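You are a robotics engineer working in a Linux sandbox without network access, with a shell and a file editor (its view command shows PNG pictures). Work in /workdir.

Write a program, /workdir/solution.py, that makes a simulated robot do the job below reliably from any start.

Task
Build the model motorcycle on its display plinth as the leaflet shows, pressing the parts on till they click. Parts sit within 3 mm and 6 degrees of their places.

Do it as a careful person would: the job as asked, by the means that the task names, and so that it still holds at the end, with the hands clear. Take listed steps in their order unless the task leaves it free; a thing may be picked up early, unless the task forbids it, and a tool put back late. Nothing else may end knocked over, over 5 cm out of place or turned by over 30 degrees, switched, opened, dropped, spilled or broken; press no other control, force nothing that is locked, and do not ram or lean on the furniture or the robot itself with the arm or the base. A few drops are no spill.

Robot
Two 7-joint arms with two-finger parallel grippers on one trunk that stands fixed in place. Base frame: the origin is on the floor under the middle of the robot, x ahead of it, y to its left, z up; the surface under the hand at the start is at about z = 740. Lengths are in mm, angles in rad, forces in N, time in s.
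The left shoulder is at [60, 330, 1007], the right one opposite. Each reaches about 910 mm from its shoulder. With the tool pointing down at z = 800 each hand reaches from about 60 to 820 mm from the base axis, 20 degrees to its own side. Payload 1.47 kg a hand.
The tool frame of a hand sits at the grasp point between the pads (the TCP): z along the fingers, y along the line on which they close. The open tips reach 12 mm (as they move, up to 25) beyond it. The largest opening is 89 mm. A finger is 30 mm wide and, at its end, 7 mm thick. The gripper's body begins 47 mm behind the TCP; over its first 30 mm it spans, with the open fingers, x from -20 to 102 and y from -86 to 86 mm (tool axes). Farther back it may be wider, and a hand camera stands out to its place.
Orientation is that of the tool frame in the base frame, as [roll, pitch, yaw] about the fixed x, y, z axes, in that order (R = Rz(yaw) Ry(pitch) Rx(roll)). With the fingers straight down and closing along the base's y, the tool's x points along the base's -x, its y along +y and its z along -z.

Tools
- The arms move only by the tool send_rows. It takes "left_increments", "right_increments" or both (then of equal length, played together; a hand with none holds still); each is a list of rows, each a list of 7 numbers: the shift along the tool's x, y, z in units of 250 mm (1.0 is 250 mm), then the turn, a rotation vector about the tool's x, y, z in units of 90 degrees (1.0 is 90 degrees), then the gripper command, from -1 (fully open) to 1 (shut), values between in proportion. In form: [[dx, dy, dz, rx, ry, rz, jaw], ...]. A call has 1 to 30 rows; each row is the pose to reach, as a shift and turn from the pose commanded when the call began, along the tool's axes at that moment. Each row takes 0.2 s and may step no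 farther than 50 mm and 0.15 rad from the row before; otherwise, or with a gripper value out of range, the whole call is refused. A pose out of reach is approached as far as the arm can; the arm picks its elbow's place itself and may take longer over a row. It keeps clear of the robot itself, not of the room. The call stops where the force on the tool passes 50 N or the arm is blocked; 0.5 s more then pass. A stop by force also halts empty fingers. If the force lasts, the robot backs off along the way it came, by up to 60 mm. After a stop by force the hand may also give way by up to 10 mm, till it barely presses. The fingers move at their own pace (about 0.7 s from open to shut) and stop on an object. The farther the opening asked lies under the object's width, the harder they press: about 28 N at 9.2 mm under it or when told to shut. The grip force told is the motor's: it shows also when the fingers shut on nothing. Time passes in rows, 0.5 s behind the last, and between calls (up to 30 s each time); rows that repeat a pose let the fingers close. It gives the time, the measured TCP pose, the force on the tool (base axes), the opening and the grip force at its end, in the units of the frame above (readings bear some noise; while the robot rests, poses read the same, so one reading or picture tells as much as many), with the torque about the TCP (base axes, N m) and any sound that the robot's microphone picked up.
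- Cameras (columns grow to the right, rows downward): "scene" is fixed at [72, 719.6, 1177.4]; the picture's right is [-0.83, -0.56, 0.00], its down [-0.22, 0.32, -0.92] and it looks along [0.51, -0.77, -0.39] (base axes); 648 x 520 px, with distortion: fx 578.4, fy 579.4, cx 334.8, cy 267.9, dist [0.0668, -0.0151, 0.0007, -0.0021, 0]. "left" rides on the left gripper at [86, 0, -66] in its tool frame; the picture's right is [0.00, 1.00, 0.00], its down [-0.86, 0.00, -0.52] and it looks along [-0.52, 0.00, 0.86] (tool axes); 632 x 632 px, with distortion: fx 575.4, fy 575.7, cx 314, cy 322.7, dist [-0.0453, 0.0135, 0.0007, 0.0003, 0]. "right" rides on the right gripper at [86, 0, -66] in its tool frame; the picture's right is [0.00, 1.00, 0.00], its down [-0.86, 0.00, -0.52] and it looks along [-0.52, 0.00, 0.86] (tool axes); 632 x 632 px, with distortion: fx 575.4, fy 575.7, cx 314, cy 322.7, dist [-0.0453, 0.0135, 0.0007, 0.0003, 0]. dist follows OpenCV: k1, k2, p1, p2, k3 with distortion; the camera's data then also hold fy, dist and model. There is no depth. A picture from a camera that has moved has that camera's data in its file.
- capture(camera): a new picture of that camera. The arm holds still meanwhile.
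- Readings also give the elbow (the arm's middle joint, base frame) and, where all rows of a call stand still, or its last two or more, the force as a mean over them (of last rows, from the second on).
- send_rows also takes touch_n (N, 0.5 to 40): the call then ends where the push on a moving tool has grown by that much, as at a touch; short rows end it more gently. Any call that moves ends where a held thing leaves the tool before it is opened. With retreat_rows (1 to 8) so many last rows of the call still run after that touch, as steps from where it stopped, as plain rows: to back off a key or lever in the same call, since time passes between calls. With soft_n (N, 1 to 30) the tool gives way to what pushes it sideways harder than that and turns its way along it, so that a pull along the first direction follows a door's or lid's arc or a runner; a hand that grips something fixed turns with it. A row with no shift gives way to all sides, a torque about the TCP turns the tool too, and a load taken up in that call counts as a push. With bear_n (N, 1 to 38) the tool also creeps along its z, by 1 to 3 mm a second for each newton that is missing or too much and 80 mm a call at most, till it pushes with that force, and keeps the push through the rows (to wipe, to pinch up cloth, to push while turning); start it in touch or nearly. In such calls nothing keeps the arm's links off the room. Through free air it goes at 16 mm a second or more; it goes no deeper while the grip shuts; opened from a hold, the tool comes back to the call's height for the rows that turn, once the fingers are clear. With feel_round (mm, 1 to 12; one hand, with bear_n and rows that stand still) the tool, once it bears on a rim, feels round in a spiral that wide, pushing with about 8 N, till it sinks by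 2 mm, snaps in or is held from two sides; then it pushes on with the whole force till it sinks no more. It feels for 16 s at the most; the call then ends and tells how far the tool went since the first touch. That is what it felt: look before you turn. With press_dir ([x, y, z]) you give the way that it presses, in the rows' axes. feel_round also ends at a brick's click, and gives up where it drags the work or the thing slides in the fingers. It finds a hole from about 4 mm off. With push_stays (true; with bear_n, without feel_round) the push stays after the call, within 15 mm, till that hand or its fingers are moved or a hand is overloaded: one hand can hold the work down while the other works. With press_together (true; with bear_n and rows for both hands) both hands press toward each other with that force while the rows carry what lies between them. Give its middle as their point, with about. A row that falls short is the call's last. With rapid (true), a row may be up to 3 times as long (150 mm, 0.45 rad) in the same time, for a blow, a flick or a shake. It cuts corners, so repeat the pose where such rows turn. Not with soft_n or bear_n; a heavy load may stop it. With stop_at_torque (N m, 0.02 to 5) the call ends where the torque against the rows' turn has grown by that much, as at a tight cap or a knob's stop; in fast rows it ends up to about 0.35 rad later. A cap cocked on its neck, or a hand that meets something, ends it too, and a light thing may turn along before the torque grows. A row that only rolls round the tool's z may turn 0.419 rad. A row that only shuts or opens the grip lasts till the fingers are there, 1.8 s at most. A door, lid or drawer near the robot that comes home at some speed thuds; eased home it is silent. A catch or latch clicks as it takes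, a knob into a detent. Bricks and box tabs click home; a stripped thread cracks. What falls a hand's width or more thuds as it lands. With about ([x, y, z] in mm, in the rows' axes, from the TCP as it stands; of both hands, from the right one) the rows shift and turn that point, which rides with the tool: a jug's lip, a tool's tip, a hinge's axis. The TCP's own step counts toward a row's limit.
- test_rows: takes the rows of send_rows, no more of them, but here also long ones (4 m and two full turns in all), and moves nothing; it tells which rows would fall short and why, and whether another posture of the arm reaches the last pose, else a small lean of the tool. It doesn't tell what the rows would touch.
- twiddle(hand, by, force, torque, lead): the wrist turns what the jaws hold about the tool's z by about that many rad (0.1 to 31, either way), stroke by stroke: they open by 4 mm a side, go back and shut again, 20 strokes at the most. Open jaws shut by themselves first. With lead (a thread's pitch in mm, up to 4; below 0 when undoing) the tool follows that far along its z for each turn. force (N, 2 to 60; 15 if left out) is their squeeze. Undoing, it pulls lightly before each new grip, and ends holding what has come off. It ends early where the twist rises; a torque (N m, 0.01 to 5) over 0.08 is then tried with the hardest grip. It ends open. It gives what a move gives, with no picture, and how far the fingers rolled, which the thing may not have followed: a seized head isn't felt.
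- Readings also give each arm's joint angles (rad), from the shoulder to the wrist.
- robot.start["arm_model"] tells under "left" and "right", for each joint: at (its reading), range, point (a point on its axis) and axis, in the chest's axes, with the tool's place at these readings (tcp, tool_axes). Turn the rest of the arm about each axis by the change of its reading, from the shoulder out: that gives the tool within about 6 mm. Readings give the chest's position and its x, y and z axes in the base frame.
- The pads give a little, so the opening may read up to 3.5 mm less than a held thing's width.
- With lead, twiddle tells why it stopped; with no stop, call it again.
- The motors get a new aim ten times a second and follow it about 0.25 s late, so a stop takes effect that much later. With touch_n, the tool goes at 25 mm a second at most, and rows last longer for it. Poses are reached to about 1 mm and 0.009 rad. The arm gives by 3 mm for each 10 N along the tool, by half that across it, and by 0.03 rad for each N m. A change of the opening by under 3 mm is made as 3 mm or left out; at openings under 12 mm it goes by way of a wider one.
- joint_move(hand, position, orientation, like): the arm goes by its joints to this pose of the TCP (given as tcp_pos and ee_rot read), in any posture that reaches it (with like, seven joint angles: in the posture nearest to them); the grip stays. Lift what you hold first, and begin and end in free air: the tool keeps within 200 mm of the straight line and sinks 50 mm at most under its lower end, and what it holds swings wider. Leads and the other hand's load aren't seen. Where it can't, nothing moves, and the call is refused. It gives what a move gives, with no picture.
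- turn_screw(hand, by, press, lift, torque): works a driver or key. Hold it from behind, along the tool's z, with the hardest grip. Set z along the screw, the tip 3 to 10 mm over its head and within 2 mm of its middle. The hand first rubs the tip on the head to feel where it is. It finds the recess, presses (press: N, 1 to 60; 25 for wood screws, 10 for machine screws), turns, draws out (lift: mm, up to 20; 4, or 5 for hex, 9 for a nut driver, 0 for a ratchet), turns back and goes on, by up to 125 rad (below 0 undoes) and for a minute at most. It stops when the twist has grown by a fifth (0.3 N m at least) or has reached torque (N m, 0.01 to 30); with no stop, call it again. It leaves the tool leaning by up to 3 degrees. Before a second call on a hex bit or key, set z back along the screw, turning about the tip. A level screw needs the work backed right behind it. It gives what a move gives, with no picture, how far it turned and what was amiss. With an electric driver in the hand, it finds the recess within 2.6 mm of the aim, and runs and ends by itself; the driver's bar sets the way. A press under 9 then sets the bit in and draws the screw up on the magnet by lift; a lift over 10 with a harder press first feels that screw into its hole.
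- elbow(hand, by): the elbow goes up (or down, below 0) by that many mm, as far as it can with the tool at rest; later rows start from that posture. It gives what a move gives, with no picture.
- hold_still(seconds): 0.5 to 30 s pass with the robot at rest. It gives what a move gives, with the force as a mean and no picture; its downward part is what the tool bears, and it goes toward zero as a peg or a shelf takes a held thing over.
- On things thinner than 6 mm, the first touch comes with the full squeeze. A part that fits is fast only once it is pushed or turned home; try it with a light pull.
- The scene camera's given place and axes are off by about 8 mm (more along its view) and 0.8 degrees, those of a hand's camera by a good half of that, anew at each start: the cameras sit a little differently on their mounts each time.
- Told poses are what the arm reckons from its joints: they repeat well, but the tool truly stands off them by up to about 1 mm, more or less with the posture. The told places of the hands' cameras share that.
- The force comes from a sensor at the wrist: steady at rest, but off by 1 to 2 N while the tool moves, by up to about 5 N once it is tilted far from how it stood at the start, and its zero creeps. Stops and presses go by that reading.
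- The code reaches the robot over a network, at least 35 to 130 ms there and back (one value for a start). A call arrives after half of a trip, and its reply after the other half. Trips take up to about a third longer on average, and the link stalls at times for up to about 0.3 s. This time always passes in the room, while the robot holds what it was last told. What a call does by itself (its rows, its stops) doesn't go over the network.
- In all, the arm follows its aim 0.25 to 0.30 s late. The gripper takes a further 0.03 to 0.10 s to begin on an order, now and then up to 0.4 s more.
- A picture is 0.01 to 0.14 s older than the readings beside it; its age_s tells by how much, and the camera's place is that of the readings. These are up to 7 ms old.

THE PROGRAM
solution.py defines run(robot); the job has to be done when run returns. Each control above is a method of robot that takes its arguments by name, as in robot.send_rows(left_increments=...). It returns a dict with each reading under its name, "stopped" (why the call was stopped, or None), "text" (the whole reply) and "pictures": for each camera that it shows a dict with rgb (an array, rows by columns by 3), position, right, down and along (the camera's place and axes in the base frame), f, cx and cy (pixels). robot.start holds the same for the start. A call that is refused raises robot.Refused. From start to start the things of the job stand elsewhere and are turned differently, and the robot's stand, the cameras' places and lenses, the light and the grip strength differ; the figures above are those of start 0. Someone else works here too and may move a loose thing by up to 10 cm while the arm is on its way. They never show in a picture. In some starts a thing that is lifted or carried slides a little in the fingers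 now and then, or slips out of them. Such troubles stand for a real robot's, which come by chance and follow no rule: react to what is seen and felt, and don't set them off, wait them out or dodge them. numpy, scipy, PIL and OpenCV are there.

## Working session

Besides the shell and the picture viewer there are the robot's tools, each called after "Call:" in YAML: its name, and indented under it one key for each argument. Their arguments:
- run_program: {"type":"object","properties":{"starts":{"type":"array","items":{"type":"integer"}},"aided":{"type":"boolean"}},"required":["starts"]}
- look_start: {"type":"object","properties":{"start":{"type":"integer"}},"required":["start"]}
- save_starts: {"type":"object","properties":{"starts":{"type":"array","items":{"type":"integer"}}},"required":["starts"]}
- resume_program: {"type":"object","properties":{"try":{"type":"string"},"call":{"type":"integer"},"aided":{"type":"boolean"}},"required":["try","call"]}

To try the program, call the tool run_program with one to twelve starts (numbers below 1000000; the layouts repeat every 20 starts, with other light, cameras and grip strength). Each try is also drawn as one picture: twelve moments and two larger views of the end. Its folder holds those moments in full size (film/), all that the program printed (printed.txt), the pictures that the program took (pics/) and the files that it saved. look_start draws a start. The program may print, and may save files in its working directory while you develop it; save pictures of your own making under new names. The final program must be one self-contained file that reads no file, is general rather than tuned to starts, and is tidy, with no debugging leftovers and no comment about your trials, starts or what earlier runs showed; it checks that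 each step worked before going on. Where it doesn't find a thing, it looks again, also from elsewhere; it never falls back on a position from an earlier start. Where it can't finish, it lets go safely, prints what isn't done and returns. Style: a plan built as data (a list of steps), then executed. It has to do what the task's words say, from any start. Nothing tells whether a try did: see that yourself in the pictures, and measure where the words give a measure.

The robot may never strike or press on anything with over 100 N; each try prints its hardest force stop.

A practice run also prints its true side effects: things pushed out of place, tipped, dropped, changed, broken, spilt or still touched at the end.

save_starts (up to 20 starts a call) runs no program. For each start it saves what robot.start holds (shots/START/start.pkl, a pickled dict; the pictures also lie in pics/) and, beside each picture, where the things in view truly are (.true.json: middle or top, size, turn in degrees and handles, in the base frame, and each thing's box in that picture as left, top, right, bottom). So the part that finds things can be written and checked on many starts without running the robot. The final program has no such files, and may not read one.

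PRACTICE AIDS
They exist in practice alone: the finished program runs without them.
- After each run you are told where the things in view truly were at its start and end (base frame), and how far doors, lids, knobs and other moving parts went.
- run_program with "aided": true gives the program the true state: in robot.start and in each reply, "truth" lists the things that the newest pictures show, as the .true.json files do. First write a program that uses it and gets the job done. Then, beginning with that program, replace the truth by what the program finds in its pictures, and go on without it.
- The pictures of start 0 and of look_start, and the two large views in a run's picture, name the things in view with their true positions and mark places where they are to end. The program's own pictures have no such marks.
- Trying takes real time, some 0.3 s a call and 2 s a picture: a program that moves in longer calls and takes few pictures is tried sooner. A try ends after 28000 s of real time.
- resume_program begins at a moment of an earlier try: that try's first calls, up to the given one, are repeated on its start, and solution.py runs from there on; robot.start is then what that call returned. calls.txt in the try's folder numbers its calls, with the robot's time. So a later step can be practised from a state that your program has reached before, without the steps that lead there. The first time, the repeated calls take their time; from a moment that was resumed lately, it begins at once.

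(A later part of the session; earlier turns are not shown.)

```bash
cd /workdir; ls; wc -l src/*; cat dev/build.py; cat src/f_plan.py
```

```text
dev
dump.py
dump.txt
dump2.txt
pics
runs
shots
solution.py
src
src_old
start0
  290 src/a_geom.py
  112 src/b_models.py
   90 src/c_view.py
  208 src/d_hand.py
  237 src/e_scene.py
   91 src/f_plan.py
  213 src/g_job.py
  482 src/h_job.py
 1723 total
import glob,sys
def source(): return ''.join(open(f).read() for f in sorted(glob.glob('/workdir/src/*.py')))
if __name__=='__main__':
    s=source()
    if 'final' in sys.argv: s=''.join(l for l in s.splitlines(True) if not l.rstrip().endswith('#dev')).replace('view = self.look(taker','self.look(taker').replace('view = self.look(hand, {part: loose','self.look(hand, {part: loose')
    else: s+=open('/workdir/dev/hooks.py').read()+''.join('\n'+open(f).read() for f in sys.argv[1:])
    open('/workdir/solution.py','w').write(s.rstrip()+'\n')
# ---------------------------------------------------------------- the plan

Grip = namedtuple('Grip', 'tool width opening cost')
Press = namedtuple('Press', 'point yaw steadied', defaults=[False])
Step = namedtuple('Step', 'name solids laid seat depth grips press twins way', defaults=[None, (np.eye(4),), Z])
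Step.__doc__ = """One part: its model, where the kit lays it on the board, its seat on the plinth, how deep its pegs go in,
how to hold it, where to press it if it has a clip, the turns that leave it the same, and the side that it comes in from."""


def grips(tips, width, across=Y, spare=14, leans=(0, 8, 15, 30), beyond=0):
    """Ways to hold an upright part from above with the fingertips at or beyond a point, closing along across."""
    x = np.cross(across, -Z)
    T = shift(tips) @ facing(np.cross(x, across), x)
    rise = 0.26 if tips[2] < 10 else 0      # mm for each degree of lean, to keep the fingers' corners off the ground
    return [Grip(shift(0, 0, rise * lean) @ T @ turn(Y, tilt) @ turn(Z, flip) @ shift(0, 0, beyond - tip(width)),
                 width, width + spare, 6 * lean + flip / 9)
            for lean in leans if rise * lean < 5 for tilt in sorted({lean, -lean}) for flip in (0, 180)]


@lru_cache
def pinches(shape):
    """All ways to take a shape between the pads that don't let it twist out of them."""
    cell, found = 1.5, []
    axis = np.arange(-np.ceil(shape.radius / cell) - 14, np.ceil(shape.radius / cell) + 15) * cell
    centre, pad = (len(axis) // 2,) * 2, np.ones((36, 23))
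    ramps = [np.float32(slope * ramp) for slope in (0.25, -0.25) for ramp in (axis[None], axis[:, None])]

    def between_pads(near, far):
        return cv2.erode(near, pad, anchor=(11, 34)), cv2.dilate(far, pad, anchor=(11, 34))

    for closing in [np.eye(4)] + [turn(Y, a) @ turn(Z, 90) for a in range(0, 180, 30)]:
        depths = shape.depths(shift(shape.middle) @ closing, axis)
        for angle in range(0, 360, 15):
            spin = cv2.getRotationMatrix2D(centre, -angle, 1)
            near, far = (cv2.warpAffine(depth, spin, depth.shape, flags=cv2.INTER_NEAREST, borderMode=cv2.BORDER_REPLICATE)
                         for depth in depths)
            low, high = between_pads(near, far)
            rocked = [0.97 * np.diff(between_pads(near + ramp, far + ramp), axis=0)[0] - (high - low) for ramp in ramps]
            firm = cv2.dilate(far - near, np.r_[np.ones((10, 13)), np.zeros((3, 13))].astype(np.uint8), anchor=(6, 12))
            steady, broad = np.min(rocked, 0) > -0.4, np.mean(rocked, 0)
            for i, j in 3 * np.argwhere((steady & (firm > high - low - 1) & (firm > 2.5) & (firm < 70))[::3, ::3]):
                width, tips = float(firm[i, j]), np.array([axis[j], (low[i, j] + high[i, j]) / 2, axis[i]])
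                tool = shift(shape.middle) @ closing @ turn(Y, angle) @ shift(tips - tip(width) * Z)
                found.append(Grip(tool, width, width + 12, np.linalg.norm(tips - 10 * Z) + 100 / width + 20 / (1 + broad[i, j])))
    return sorted(found, key=lambda grip: grip.cost)


def clear_of(shape, grip):
    """Whether the open gripper gets round a shape for this hold."""
    return all(gap(gripper(grip.tool @ shift(0, 0, -back), grip.opening), [(shape, np.eye(4))], 4) > 1.5 for back in (0, 20))


def side_by_side(first, second):
    """Whether two hands can have these holds at once, and each come and go."""
    if first.tool[:3, 2] @ second.tool[:3, 2] > 0.2:
        return False
    return all(gap(gripper(stays.tool, stays.width), gripper(goes.tool @ shift(0, 0, -back), width), 4) > 2.5
               for stays, goes in ((first, second), (second, first))
               for back, width in ((0, goes.width), (0, goes.opening), (20, goes.opening)))


HALF_TURN = (np.eye(4), turn(Z, 180))
SPIN = tuple(turn(Z, a) for a in range(0, 360, 15))
ROLL = tuple(about((0, 0, 53.2), turn(Y, a)) @ T for T in HALF_TURN for a in range(0, 360, 15))

ROUND_GRIPS = grips((0, 0, 16), 27.6, leans=(0, 8, 15)) + grips((0, 0, 21), 27.6, leans=(30, 45, 58, 66, 75), beyond=3)
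LAMP_GRIPS = grips((6, 0, 18), 28) + grips((5, 0, 27.85), 28, leans=(45, 58, 66, 75), beyond=7)

PLAN = [
    Step('wide wheel', WIDE_WHEEL, (-320, 60), shift(-136, 0, 16), 20, grips((0, 0, 78), 29), twins=ROLL),
    Step('frame', FRAME, (-111.8, -120), shift(-29.8, 0, 36), 13, grips((-38, 0, 42), 47.6), Press((21.8, 0, 4), 0)),
    Step('engine', ENGINE, (95.8, -120), shift(-7.2, 0, 40), 10, grips((12, 1, 8), 46), Press((17, 0, 42), 90)),
    Step('rear cylinder', CYLINDER, (185, -110), shift(-4.65, 0, 78.5) @ turn(Y, -22.5), 13, ROUND_GRIPS, twins=SPIN),
    Step('front cylinder', CYLINDER, (185, -172), shift(24.35, 0, 78.5) @ turn(Y, 22.5), 13, ROUND_GRIPS, twins=SPIN),
    Step('exhaust', EXHAUST, (-91.1, -213.4), shift(-42.1, -36.4, 40), 6,
         grips((8.1, -2, 29), 5.8, (0.96, -0.248, -0.133)), Press((-16, -8, 25.7), 90)),
    Step('backbone', BACKBONE, (338.15, -85), shift(10.85, 0, 100), 6, grips((14, 0, 25), 14, spare=10), Press((12, 0, 38), 0)),
    Step('fender', FENDER, (-324.65, -55), shift(-134.65, 0, 77), 6, grips((8, 0, 38.5), 36), Press((8, 0, 54), 90)),
    Step('saddle', SADDLE, (-378.7, -150), shift(-66, 0, 118.7), 6, grips((-8, 0, 1.5), 50), Press((8, 0, 12.3), 0)),
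    Step('tank', TANK, (84, -205), shift(22.5, 0, 138), 6, grips((8, 0, 1.5), 55), Press((2, 0, 27), 0)),
    Step('narrow wheel', NARROW_WHEEL, (320, 60), shift(136, 0, 16), 20, grips((0, 0, 78), 23.2), twins=ROLL, way=(0.3, 0, 1)),
    Step('fork', FORK, (350.2, -13), shift(125.2, 0, 58), 10, grips((-40, 0, 95), 46), Press((-55, 0, 113), 90, True)),
    Step('lamp', LAMP, (269.5, -185), shift(112.5, 0, 132), 6, LAMP_GRIPS, Press((6, 0, 41.8), 90, True)),
    Step('handlebar', HANDLEBAR, (384.7, -180), shift(82.6, 0, 163), 6,
         grips((0.3, 0, 9.5), 10.4, X, spare=10), Press((0, 0, 23.8), 180, True)),
    Step('right pannier', PANNIER, (-375, -213), shift(-140, -40, 80), 6, grips((0, -5, 12), 56.8, -X), twins=HALF_TURN),
    Step('left pannier', PANNIER, (-280, -213), shift(-140, 40, 80), 6, grips((0, 5, 12), 56.8, X), twins=HALF_TURN),
    Step('pillion pad', PAD, (-280, -150), shift(-127, 0, 131), 6, grips((0, 0, 1.5), 32), twins=HALF_TURN),
]
```

```bash
cd /workdir; cat src/h_job.py
```

```text
# ---------------------------------------------------------------- the job

BETWEEN_PADS = shift(0, 0, 15)
HELD_DOUBT = (0.4, 0.3, 0.3, 0.006, 0.006, 0.008)
SLID_DOUBT = (4, 0.7, 4, 0.1, 0.15, 0.1)
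OFFERED_DOUBT = (2, 2, 2, 0.03, 0.03, 0.03)
PATIENCE = 3                                       # setbacks with one hold before the part is laid down
FIRM_PRESS, LIGHT_PRESS, STEADYING = 45, 9, 24     # N


class Job(Bench):
    """Fetches the parts, turns them upright where they have fallen, and mounts them."""

    def seat(self, step):
        return self.scene.plinth.pose @ step.seat

    # ------------------------------------------------------------ choosing a hold

    def room(self, place, grip, part):
        """How much room the gripper has when it takes a part at this place, and on its way there."""
        T, others = place @ grip.tool, self.scene.obstacles(part)
        if min(gap(gripper(T, width), self.scene.floors) for width in grip[1:3]) < 0.5:
            return -9
        least = gap(gripper(T, grip.width), others)
        for U in (T, T @ shift(0, 0, -18), T @ shift(0, 0, -40), shift(0, 0, 40) @ T @ shift(0, 0, -40)):
            if least > -2:
                least = min(least, gap(gripper(U, grip.opening), others))
        return least

    def mounts(self, hand, step, grip, spare=10):
        """Whether a hand can mount a part that it holds like this."""
        seat = self.seat(step)
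        return (slant(grip.tool) < 8 + max(27, *(slant(known.tool) for known in step.grips))
                and self.room(seat, grip, self.parts[step.name]) > 0.2 * spare - 1.5 and hand.reaches(seat @ grip.tool, spare))

    def holds(self, hand, step):
        """The holds with which a hand can mount a part: (the turn that relabels it, the hold after that, the same hold before)."""
        for spare in (10, 3):
            fit = [grip for grip in step.grips if self.mounts(hand, step, grip, spare)]
            if fit:
                break
        costs = [grip.cost + hand.strain(self.seat(step) @ grip.tool, spare) - 30 * spare for grip in fit]
        return [(twin, grip, grip._replace(tool=twin @ grip.tool, cost=cost)) for grip, cost in zip(fit, costs) for twin in step.twins]

    def choose(self, step):
        """The hand and hold to pick a part up with: if possible, those to mount it with."""
        part, holds, options = self.parts[step.name], {hand: self.holds(hand, step) for hand in self.hands}, []
        for hand in self.hands:
            stretch = max(np.linalg.norm(point - hand.shoulder) for point in (part.middle, self.seat(step)[:3, 3]))
            options += [(same.cost + stretch + 3 * slant(part.pose @ same.tool) + apart(part.pose @ twin, np.eye(4))[1] / 9
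                         + 60 * self.tried(part, hand, grip), hand, twin, grip)
                        for twin, grip, same in holds[hand] if slant(part.pose @ same.tool) < 35]
        best = np.inf,
        for cost, hand, twin, grip in sorted(options, key=lambda entry: entry[0]):
            if cost < best[0] and self.room(part.pose @ twin, grip, part) > 0.5:
                cost += hand.strain(part.pose @ twin @ grip.tool) / 2
                best = (cost, hand, twin, grip) if cost < best[0] else best
        if best[0] == np.inf:
            return self.choose_pinch(part, holds)
        _, hand, twin, grip = best
        part.pose = part.pose @ twin
        return hand, grip

    def choose_pinch(self, part, holds):
        """The hand and hold to pick a fallen part up with: if possible, so that the other hand can take it with one of the holds."""
        part.pose = min((part.pose @ twin for twin in part.twins), key=lambda T: abs(T[2, 1]))
        hands = sorted(self.hands, key=lambda hand: np.linalg.norm(part.middle - hand.shoulder) / 4
                       + min((same.cost for _, _, same in holds[hand.other]), default=999))
        options = {}
        for grip in sorted(pinches(part.shape), key=lambda grip: grip.cost + 0.7 * slant(part.pose @ grip.tool)):
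            if slant(part.pose @ grip.tool) < 42:
                options.setdefault(tuple(np.round(grip.tool[:3] / (0.1, 0.1, 0.1, 7)).flat), grip)
        fallback = []
        for grip in sorted(options.values(), key=lambda grip: sum(self.tried(part, hand, grip) for hand in hands))[:1200]:
            if len(fallback) < 80 and self.room(part.pose, grip, part) > 2 and clear_of(part.shape, grip):
                able = [hand for hand in hands if hand.reaches(part.pose @ grip.tool)]
                if able and any(side_by_side(grip, same) for _, _, same in holds[able[0].other] or holds[able[0]]):
                    return able[0], grip
                fallback += [(hand, grip) for hand in able[:1]]
        if not fallback:
            part.known = False
            raise Trouble(f'there is no way to take the {part.name}')
        return fallback[0]

    def tried(self, part, hand, grip):
        """How often the hand has picked the part up about like this."""
        return sum(side == hand.side and near(T, grip.tool, 12, 25) for side, T in part.picks)

    # ------------------------------------------------------------ picking up

    def fetch(self, step):
        part = self.parts[step.name]
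        hand, grip = self.choose(step)
        self.park(hand.other)
        hand.set_jaw(grip.opening)
        self.travel(hand, part.pose @ grip.tool @ shift(0, 0, -60))
        before = part.pose
        view = self.look(hand, {part: loose(part, LAID_DOUBT if part.pose[2, 2] > 0.99999 else SEATED_DOUBT)})
        log('laid', hand.side, 'cost', grip.cost, tw(inv(before) @ part.pose), part.score); shot(self, view, step.name + ' laid', [part])  #dev
        if part.score < MAYBE or not near(before @ shift(part.shape.middle), part.pose @ shift(part.shape.middle), 4, 6):
            part.pose, part.known = before, False
            raise Trouble(f'the {part.name} is not where it seemed to be')
        self.notice_missing(self.parts.values())
        part.picks.append((hand.side, grip.tool))
        self.grasp(hand, part, grip)
        hand.go(shift(0, 0, 25) @ hand.tool, 9)
        self.look_at_load(hand, {})

    def grasp(self, hand, part, grip):
        T = part.place @ grip.tool
        self.approach(hand, T, np.clip(tip(grip.width) + 6 - apply(inv(grip.tool), part.shape.vertices)[:, 2].min(), 15, 30))
        hand.spread(0)
        log('grasped', hand.width, grip.width, hand.read('finger_force'), tw(inv(T) @ hand.tool))  #dev
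        if not max(grip.width - 4, 1.2) < hand.width < grip.width + 3:
            hand.spread(grip.opening)
            raise Trouble(f'the fingers missed the {part.name}')
        hand.take(part)

    def look_at_load(self, hand, free, thorough=False):
        """Finds out how the held part sits in the fingers."""
        part = hand.load
        before = part.pose
        view = self.look(hand, {part: (BETWEEN_PADS, HELD_DOUBT), **free})
        if part.score < SURE or thorough or part.finned or not near(before, part.pose, 1.5, 1.5):
            self.find_slide(view, part, before)
            self.look(hand, {part: (BETWEEN_PADS, np.divide(HELD_DOUBT, 5)), **free}, view)
        log('inhand', tw(part.pose @ inv(before)), part.score, 'plinth', tw(self.scene.plinth.pose)[[0, 1, 5]], self.scene.plinth.score); shot(self, view, part.name)  #dev
        if part.score < MAYBE:
            part.pose, hand.setbacks = before, PATIENCE
            raise Trouble(f'it is not clear how the {part.name} sits in the fingers')

    def find_slide(self, view, part, before):
        """Moves a held part to where it has slid and turned between the pads, if the picture clearly shows that it has."""
        held, evidence, step = part.pose, part.evidence, np.clip(200 / part.shape.radius, 2.5, 8)
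        starts = [shift(0, 0, 10) @ BETWEEN_PADS @ turn(axis, a) @ inv(BETWEEN_PADS) @ before
                  for axis, most in ((Y, 80), (X, 24), (Z, 24)) for a in np.arange(-most, most + 1, step)]
        part.known = False
        found = self.scene.search([view], part.shape, starts, (18, 3, 24), 1.5, 10, part.hand.tool)
        merit = self.best_fit([view], part, [held] + found, lambda: (BETWEEN_PADS, SLID_DOUBT))
        log('slid?', evidence, merit / evidence, part.score, tw(inv(BETWEEN_PADS) @ part.pose @ inv(before) @ BETWEEN_PADS))  #dev
        if merit < (1.1 if part.finned else 1.25) * evidence:
            part.pose = held

    def free_spots(self, hand):
        """Poses of the tool, the best first, in which what it holds rests on the board, as nearly upright as it can."""
        part, bodies, spots = hand.load, hand.bodies(np.eye(4)), []

        def lowest(T, some):
            return min(apply(T @ U, shape.vertices)[:, 2].min() for shape, U in some)

        rests = [R @ inv(pose(part.pose[:3, :3])) for R in sorted(part.shape.rests([np.eye(4)]), key=lambda R: -R[2, 2])]
        tilt = next((T for T in rests if slant(T) < 42 and lowest(T, bodies) > lowest(T, bodies[-1:]) - 2), DOWN)
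        for T in sorted((turn(Z, yaw) @ tilt for yaw in range(0, 360, 45)), key=lambda T: apart(T, hand.tool)[1])[:5]:
            middle, low = apply(T @ part.pose, part.shape.middle), lowest(T, bodies)
            spots += [shift(x - middle[0], y - middle[1], -low) @ T for x in range(-360, 361, 24) for y in range(-170, 51, 22)]
        costs = sum(weight * self.scene.lifts(bodies, spots, margin).clip(0, 8) for weight, margin in ((400, 8), (60, 20), (25, 40)))
        return [spots[k] for k in np.argsort(costs + [sum(apart(T, hand.tool)) for T in spots])]

    def put_down(self, hand):
        """Puts what the hand holds back where the kit had it, or else on a free spot."""
        part, around = hand.load, self.scene.obstacles() + self.scene.floors
        homes = sorted((part.home @ twin @ inv(part.pose) for twin in part.twins), key=slant)
        spots = [T for T in homes if slant(T) < 42 and gap(hand.bodies(T), around) > -2] + self.free_spots(hand)
        goal = next(filter(hand.reaches, spots), spots[0])
        log('put down', part.name, tw(goal), slant(goal))  #dev
        self.park(hand.other)
        self.travel(hand, goal)
        hand.go(shift(0, 0, -15) @ goal, 5, touch_n=3)
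        self.release(hand).known = False

    def release(self, hand, spare=12):
        part = hand.let_go()
        hand.spread(hand.width + spare)
        self.withdraw(hand)
        return part

    # ------------------------------------------------------------ from hand to hand

    def hold_of(self, hand):
        return Grip(inv(hand.load.pose), hand.width, hand.width + 9, 0)

    def next_holds(self, step, giver):
        """Holds for the other hand: first those to mount the part with, then those that let the giver take it back to that end."""
        part, taker, held = giver.load, giver.other, self.hold_of(giver)
        final = {hand: self.holds(hand, step) for hand in self.hands}
        for twin, grip, same in sorted(final[taker], key=lambda hold: hold[2].cost + 20 * hold[2].tool[:3, 2] @ held.tool[:3, 2]):
            if side_by_side(held, same):
                yield twin, grip
        for grip in pinches(part.shape)[::3]:
            if side_by_side(held, grip) and clear_of(part.shape, grip) and any(side_by_side(grip, same) for _, _, same in final[giver]):
                yield np.eye(4), grip

    def meeting(self, giver, grip):
        """A place for the giver's part at which the other hand can take it with this hold, or None."""
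        part, holds = giver.load, {giver: self.hold_of(giver), giver.other: grip}
        left, right = (holds[hand].tool for hand in self.hands)
        frame = shift((left + right)[:3, 3] / 2) @ facing((left - right)[:3, 2], (left + right)[:3, 2])
        bodies = [(part.shape, np.eye(4))] + [body for hold in holds.values() for back in (0, 100)
                                              for body in gripper(hold.tool @ shift(0, 0, -back), hold.opening)]
        ahead = apply(giver.site, self.scene.board.middle)[0].clip(420, 520)
        for forward, sideways in ((20, 0), (50, 0), (-10, 0), (20, 25), (20, -25), (90, 0), (180, 0), (270, 0)):
            place = (inv(giver.site) @ shift(ahead, 0, BOARD_TOP + 150) @ turn(X, sideways) @ turn(Y, -forward)
                     @ facing(-Y, -Z) @ inv(frame))
            place = shift(0, 0, max(0, 35 + self.scene.lifts(bodies, [place])[0])) @ place
            if all(slant(place @ hold.tool) < 100 and hand.reaches(place @ hold.tool) for hand, hold in holds.items()):
                return place
        return None

    def hand_over(self, step, giver):
        part, taker = giver.load, giver.other
        self.look_at_load(giver, {})
        plans = ((twin, grip, self.meeting(giver, grip._replace(tool=twin @ grip.tool))) for twin, grip in self.next_holds(step, giver))
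        twin, grip, place = next((plan for plan in plans if plan[2] is not None), (None,) * 3)
        if place is None:
            giver.setbacks = PATIENCE
            raise Trouble(f'the other hand cannot take the {part.name}')
        part.pose, place = part.pose @ twin, place @ twin
        log('handover', giver.side, 'cost', grip.cost, grip.width, tw(place @ grip.tool), tw(place @ inv(part.pose)))  #dev
        taker.set_jaw(grip.opening + 10)
        self.park(taker)
        self.travel(giver, place @ inv(part.pose))
        self.travel(taker, shift(taker.site[1, :3] * taker.sign * 60) @ part.place @ grip.tool @ shift(0, 0, -170))
        for back in (110, 55):
            taker.go(part.place @ grip.tool @ shift(0, 0, -back), 25)
            before = part.pose
            view = self.look(taker, {part: loose(part, OFFERED_DOUBT)})
            if part.score < SURE:
                self.find_slide(view, part, before)
                self.look(taker, {part: loose(part, OFFERED_DOUBT)}, view)
            log('offered', tw(inv(before) @ part.pose), part.score); shot(self, view, part.name + ' offered')  #dev
        if part.score < LIKELY or gap(gripper(part.place @ grip.tool, grip.opening), gripper(giver.tool, giver.width)) < 0:
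            raise Trouble(f'the {part.name} is not offered as it should be')
        taker.set_jaw(grip.opening)
        self.grasp(taker, part, grip)
        self.release(giver, 9)
        giver.go(shift(giver.site[1, :3] * giver.sign * 60) @ giver.tool @ shift(0, 0, -120))
        self.park(giver)

    # ------------------------------------------------------------ mounting

    def press(self, hand, down, zero, limit):
        """Brings the push along down to the limit in steps, without pushing sideways. It ends early at the sound of a clip."""
        heard, start = len(self.link.sounds), hand.tool[:3, 3]
        outward = unit(np.cross(down, np.cross(start - hand.shoulder, down)))
        for _ in range(14):
            force = hand.force - zero
            push = -force @ down
            log('   push', limit, force, (hand.tool[:3, 3] - start) @ down)  #dev
            if limit and (push > limit - 2 or len(self.link.sounds) > heard or (hand.tool[:3, 3] - start) @ down > (6 if limit > LIGHT_PRESS else 16)):
                break
            if not limit and push < 4:
                break
            move = min(limit - push, 8 if push < 15 else 6) * (0.55 * down - 0.11 * outward) + 0.2 * (force + push * down)
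            hand.send([shift(move * share) @ hand.tool for share in (0.6, 1)])

    def over_seat(self, hand, step, height):
        seat = self.seat(step)
        return seat @ shift(np.multiply(step.way, height)) @ inv(hand.load.pose)

    def align(self, hand, step, missed):
        """Brings the held part to just over its pegs."""
        plinth, clear = self.scene.plinth, step.depth + (10 if step.depth < 10 else 4)
        self.travel(hand, self.over_seat(hand, step, 35))
        for k in range(5):
            self.look_at_load(hand, {plinth: loose(plinth, PLINTH_DOUBT)}, missed)
            self.check_plinth()
            goal = self.over_seat(hand, step, clear)
            log('at', tw(inv(self.seat(step)) @ hand.load.place))  #dev
            if k and near(hand.tool, goal, 2.5, 2.5):
                break
            if not self.mounts(hand, step, self.hold_of(hand), 0):
                raise Trouble(f'the {step.name} has slid too far in the fingers')
            aside = to_twist(inv(self.seat(step) @ shift(np.multiply(step.way, 25))) @ hand.load.place)
            if np.linalg.norm(aside[:2]) > 12 or np.linalg.norm(aside[3:]) > 0.07:
                self.travel(hand, self.over_seat(hand, step, 35))
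            if hand.go(goal, 14):
                raise Trouble(f'the {step.name} met something on its way down')
        hand.go(self.over_seat(hand, step, step.depth + 2), 8)

    def insert(self, hand, step, missed):
        """Lowers the part onto its pegs and presses it as far as the grip allows."""
        part, down = hand.load, -self.seat(step)[:3, 2]
        zero, heard = hand.force, len(self.link.sounds)

        def offset():
            log('height', tw(inv(self.seat(step)) @ part.place), hand.force - zero)  #dev
            return (inv(self.seat(step)) @ part.place)[:3, 3]

        offset()  #dev
        hand.send(line(hand.tool, self.over_seat(hand, step, 0), 4) + [shift(3 * down) @ self.over_seat(hand, step, 0)], touch_n=4)
        if offset()[2] > 1.5 or not step.press:
            self.press(hand, down, zero, LIGHT_PRESS)
        for limit in (LIGHT_PRESS + 3, LIGHT_PRESS + 6):
            if 2.8 < offset()[2] < min(step.depth - 1, 12):
                self.press(hand, down, zero, limit)
        if missed and offset()[2] > 3.2:
            self.press(hand, down, zero, 0)
            hand.send([hand.tool] * 3, bear_n=10, feel_round=2.5, press_dir=(down @ hand.tool[:3, :3]).tolist())
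        if np.any(offset() * np.r_[np.sign(offset()[:2]), 1] > 3.2) and len(self.link.sounds) == heard:
            hand.go(shift(-20 * down) @ hand.tool, 8)
            part.misses += 1
            raise Trouble(f'the {step.name} missed its pegs')
        if step.press and not step.press.steadied and len(self.link.sounds) == heard:
            self.press(hand, down, zero, float(hand.read('finger_force')))
        self.press(hand, down, zero, 0)
        self.release(hand, step.grips[0].opening - step.grips[0].width)
        part.pose, part.base = step.seat, self.scene.plinth
        part.fast = bool(step.press) and 'snap' in self.link.sounds[heard:]

    def check_plinth(self):
        """Checks that the last picture showed the plinth, and what is on it, in place."""
        plinth = self.scene.plinth
        things = [thing for thing in self.scene.things if plinth in (thing, thing.base)]
        if sum(thing.score * thing.seen for thing in things) < MAYBE * sum(thing.seen for thing in things):
            plinth.known = False
            raise Trouble('the plinth is no longer where it was')
        self.notice_missing(things[1:])

    def inspect(self, hand, step):
        """Makes sure by sight that a part sits in its place."""
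        part, plinth = self.parts[step.name], self.scene.plinth
        view = self.look(hand, {part: loose(part, SEATED_DOUBT), plinth: loose(plinth, PLINTH_DOUBT)})
        log('after', tw(inv(step.seat) @ part.pose), part.score, 'plinth', tw(plinth.pose)[[0, 1, 5]]); shot(self, view, step.name + ' after', [part])  #dev
        if not part.fast and (part.score < LIKELY or not self.sits(step)):
            part.pose, part.base, part.known = part.place, None, False
            raise Trouble(f'the {step.name} does not sit in its place')
        part.pose = step.seat

    def sits(self, step):
        """Whether a part was last seen on its pegs; till it is pressed, one with a clip may stand a little high and askew."""
        part = self.parts[step.name]
        middle = shift(part.shape.middle)
        leeway = (4.5, 9) if step.press and not part.pokes else (2.8, 9 if len(step.twins) > 2 else 6)
        return any(near(self.seat(step) @ middle, part.place @ twin @ middle, *leeway) for twin in step.twins)

    def touch(self, hand, step):
        """Sets the shut fingertips on the spot where a part is pressed; returns the force reading in free air."""
        spot = self.seat(step) @ shift(step.press.point)
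        back = unit(np.cross(Z, hand.shoulder - spot[:3, 3]))
        poses = [about(spot[:3, 3], turn(back, lean)) @ spot @ turn(Z, step.press.yaw + flip) @ DOWN @ shift(0, 0, -tip(0))
                 for lean, flip in product((0, 12, 24), (0, 180))]
        for T in sorted(poses, key=lambda T: 20 * slant(T) + hand.strain(T)):
            if (gap(gripper(T @ shift(0, 0, -6), 0), self.scene.obstacles()) > 1 and hand.reaches(T)
                    and gap(gripper(T, 0), hand.other.bodies(hand.other.tool)) > 10):
                hand.spread(0)
                self.travel(hand, T @ shift(0, 0, -30))
                self.approach(hand, T @ shift(0, 0, -5), 15)
                zero = hand.force
                if not hand.go(T @ shift(0, 0, 5), 3, touch_n=4):
                    raise Trouble(f'the fingertips did not find the {step.name}')
                log('touch', tw(inv(T) @ hand.tool))  #dev
                return zero
        raise Trouble(f'the {step.name} cannot be reached to press it')

    def steady(self, hand):
        """Holds the saddle down, so that a push far out at the front doesn't lever the frame off the plinth."""
        self.touch(hand, next(step for step in PLAN if step.name == 'saddle')._replace(press=Press((-10, 0, 12.3), 90)))
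        way = -Z - 0.2 * unit((hand.tool[:3, 3] - hand.shoulder) * [1, 1, 0])
        hand.send([hand.tool] * 6, bear_n=STEADYING, push_stays=True, press_dir=(way @ hand.tool[:3, :3]).tolist())
        log('steady', hand.force)  #dev

    def poke(self, step):
        """Presses a part with the fingertips, as hard as a clip may need; tells whether one clicked."""
        spot = apply(self.seat(step), step.press.point)
        hand = self.right if step.press.steadied else min(self.hands, key=lambda hand: np.linalg.norm(spot - hand.shoulder))
        self.park(hand.other)
        heard, zero = len(self.link.sounds), self.touch(hand, step)
        if step.press.steadied:
            self.steady(hand.other)
        self.press(hand, -Z, zero, FIRM_PRESS)
        self.withdraw(hand, 70)
        if step.press.steadied:
            self.withdraw(hand.other, 70)
        return 'snap' in self.link.sounds[heard:]

    def click_home(self, step):
        part = self.parts[step.name]
        part.fast = self.poke(step)
        part.pokes += 1
        if not part.fast:
            part.pose, part.base, part.known = part.place, None, False
            raise Trouble(f'the {step.name} has not clicked')

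    def open_clips(self):
        """How many clips were heard to spring open and not to take again."""
        return sum(part.fast for part in self.parts.values()) - self.link.sounds.count('snap') + self.link.sounds.count('pop')

    def mend_clips(self):
        """Presses the parts again, from the top down, till the clips that sprang open have taken."""
        for step in reversed(PLAN):
            if self.parts[step.name].fast and self.open_clips() > 0:
                with suppress(Trouble):
                    self.poke(step)

    # ------------------------------------------------------------ step by step

    def to_do(self):
        return [step for step, part in zip(PLAN, self.parts.values())
                if not part.base or step.press and not part.fast and part.pokes < 3]

    def carry_out(self, step):
        part = self.parts[step.name]
        for hand in self.hands:
            if hand.load and (hand.load is not part or hand.setbacks >= PATIENCE):
                self.put_down(hand)
                return
        if not part.base:
            if not part.hand:
                self.fetch(step)
            for _ in range(3):
                if not self.mounts(part.hand, step, self.hold_of(part.hand), 0):
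                    self.hand_over(step, part.hand)
            hand = part.hand
            self.park(hand.other)
            self.align(hand, step, part.misses > 0)
            self.insert(hand, step, part.misses > 0)
            self.inspect(hand, step)
        if step.press and not part.fast:
            self.click_home(step)

    def find_missing(self):
        """Finds what isn't known; a part that turns out to be on its pegs counts as put there."""
        for thing in sorted(self.scene.things, key=lambda thing: -thing.shape.radius):
            if not thing.known:
                self.locate(thing)
        for step, part in zip(PLAN, self.parts.values()):
            if not part.hand and not part.base and self.sits(step):
                part.pose, part.base = step.seat, self.scene.plinth

    def recover(self):
        """Gets the hands into free air after something has gone wrong."""
        for hand in sorted(self.hands, key=lambda hand: bool(hand.load)):
            hand.setbacks += 1
            if gap(hand.bodies(hand.tool), self.scene.obstacles() + self.scene.floors + hand.other.bodies(hand.other.tool)) < 10:
                with suppress(Trouble):
                    self.withdraw(hand)

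    def build(self):
        setbacks = Counter()
        while self.to_do():
            heard = len(self.link.sounds)
            try:
                self.find_missing()
                for step in self.to_do()[:1]:
                    log('#####', step.name, setbacks[step.name])  #dev
                    self.carry_out(step)
                    save(self, step.name)  #dev
            except Trouble as trouble:
                log('TROUBLE', trouble)  #dev
                self.recover()
                setbacks.update(step.name for step in self.to_do()[:1])
                if max(setbacks.values(), default=0) > 9:
                    raise Stuck(trouble) from trouble
            if 'pop' in self.link.sounds[heard:]:
                self.mend_clips()

    def finish(self):
        """Lets go of everything and takes the hands away."""
        for hand in sorted(self.hands, key=lambda hand: bool(hand.load)):
            with suppress(Trouble):
                if hand.load:
                    self.put_down(hand)
                self.park(hand)

    def shortfalls(self):
        return ([f'the {step.name} is not on' if not part.base else f'the {step.name} was not heard to click'
                 for step, part in zip(PLAN, self.parts.values()) if not part.base or step.press and not part.fast]
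                + ['a clip sprang open and was not heard to take again'] * self.open_clips())


def run(robot):
    robot = Spy(robot)  #dev
    job, reasons = Job(robot), []
    try:
        job.survey()
        job.build()
    except (Trouble, Stuck) as trouble:
        reasons.append(str(trouble))
    job.finish()
    reasons += job.shortfalls()
    log('END', job.link.sounds, job.open_clips(), reasons)  #dev
    print('Not done: ' + '; '.join(reasons) if reasons else 'The motorcycle is built.')
```

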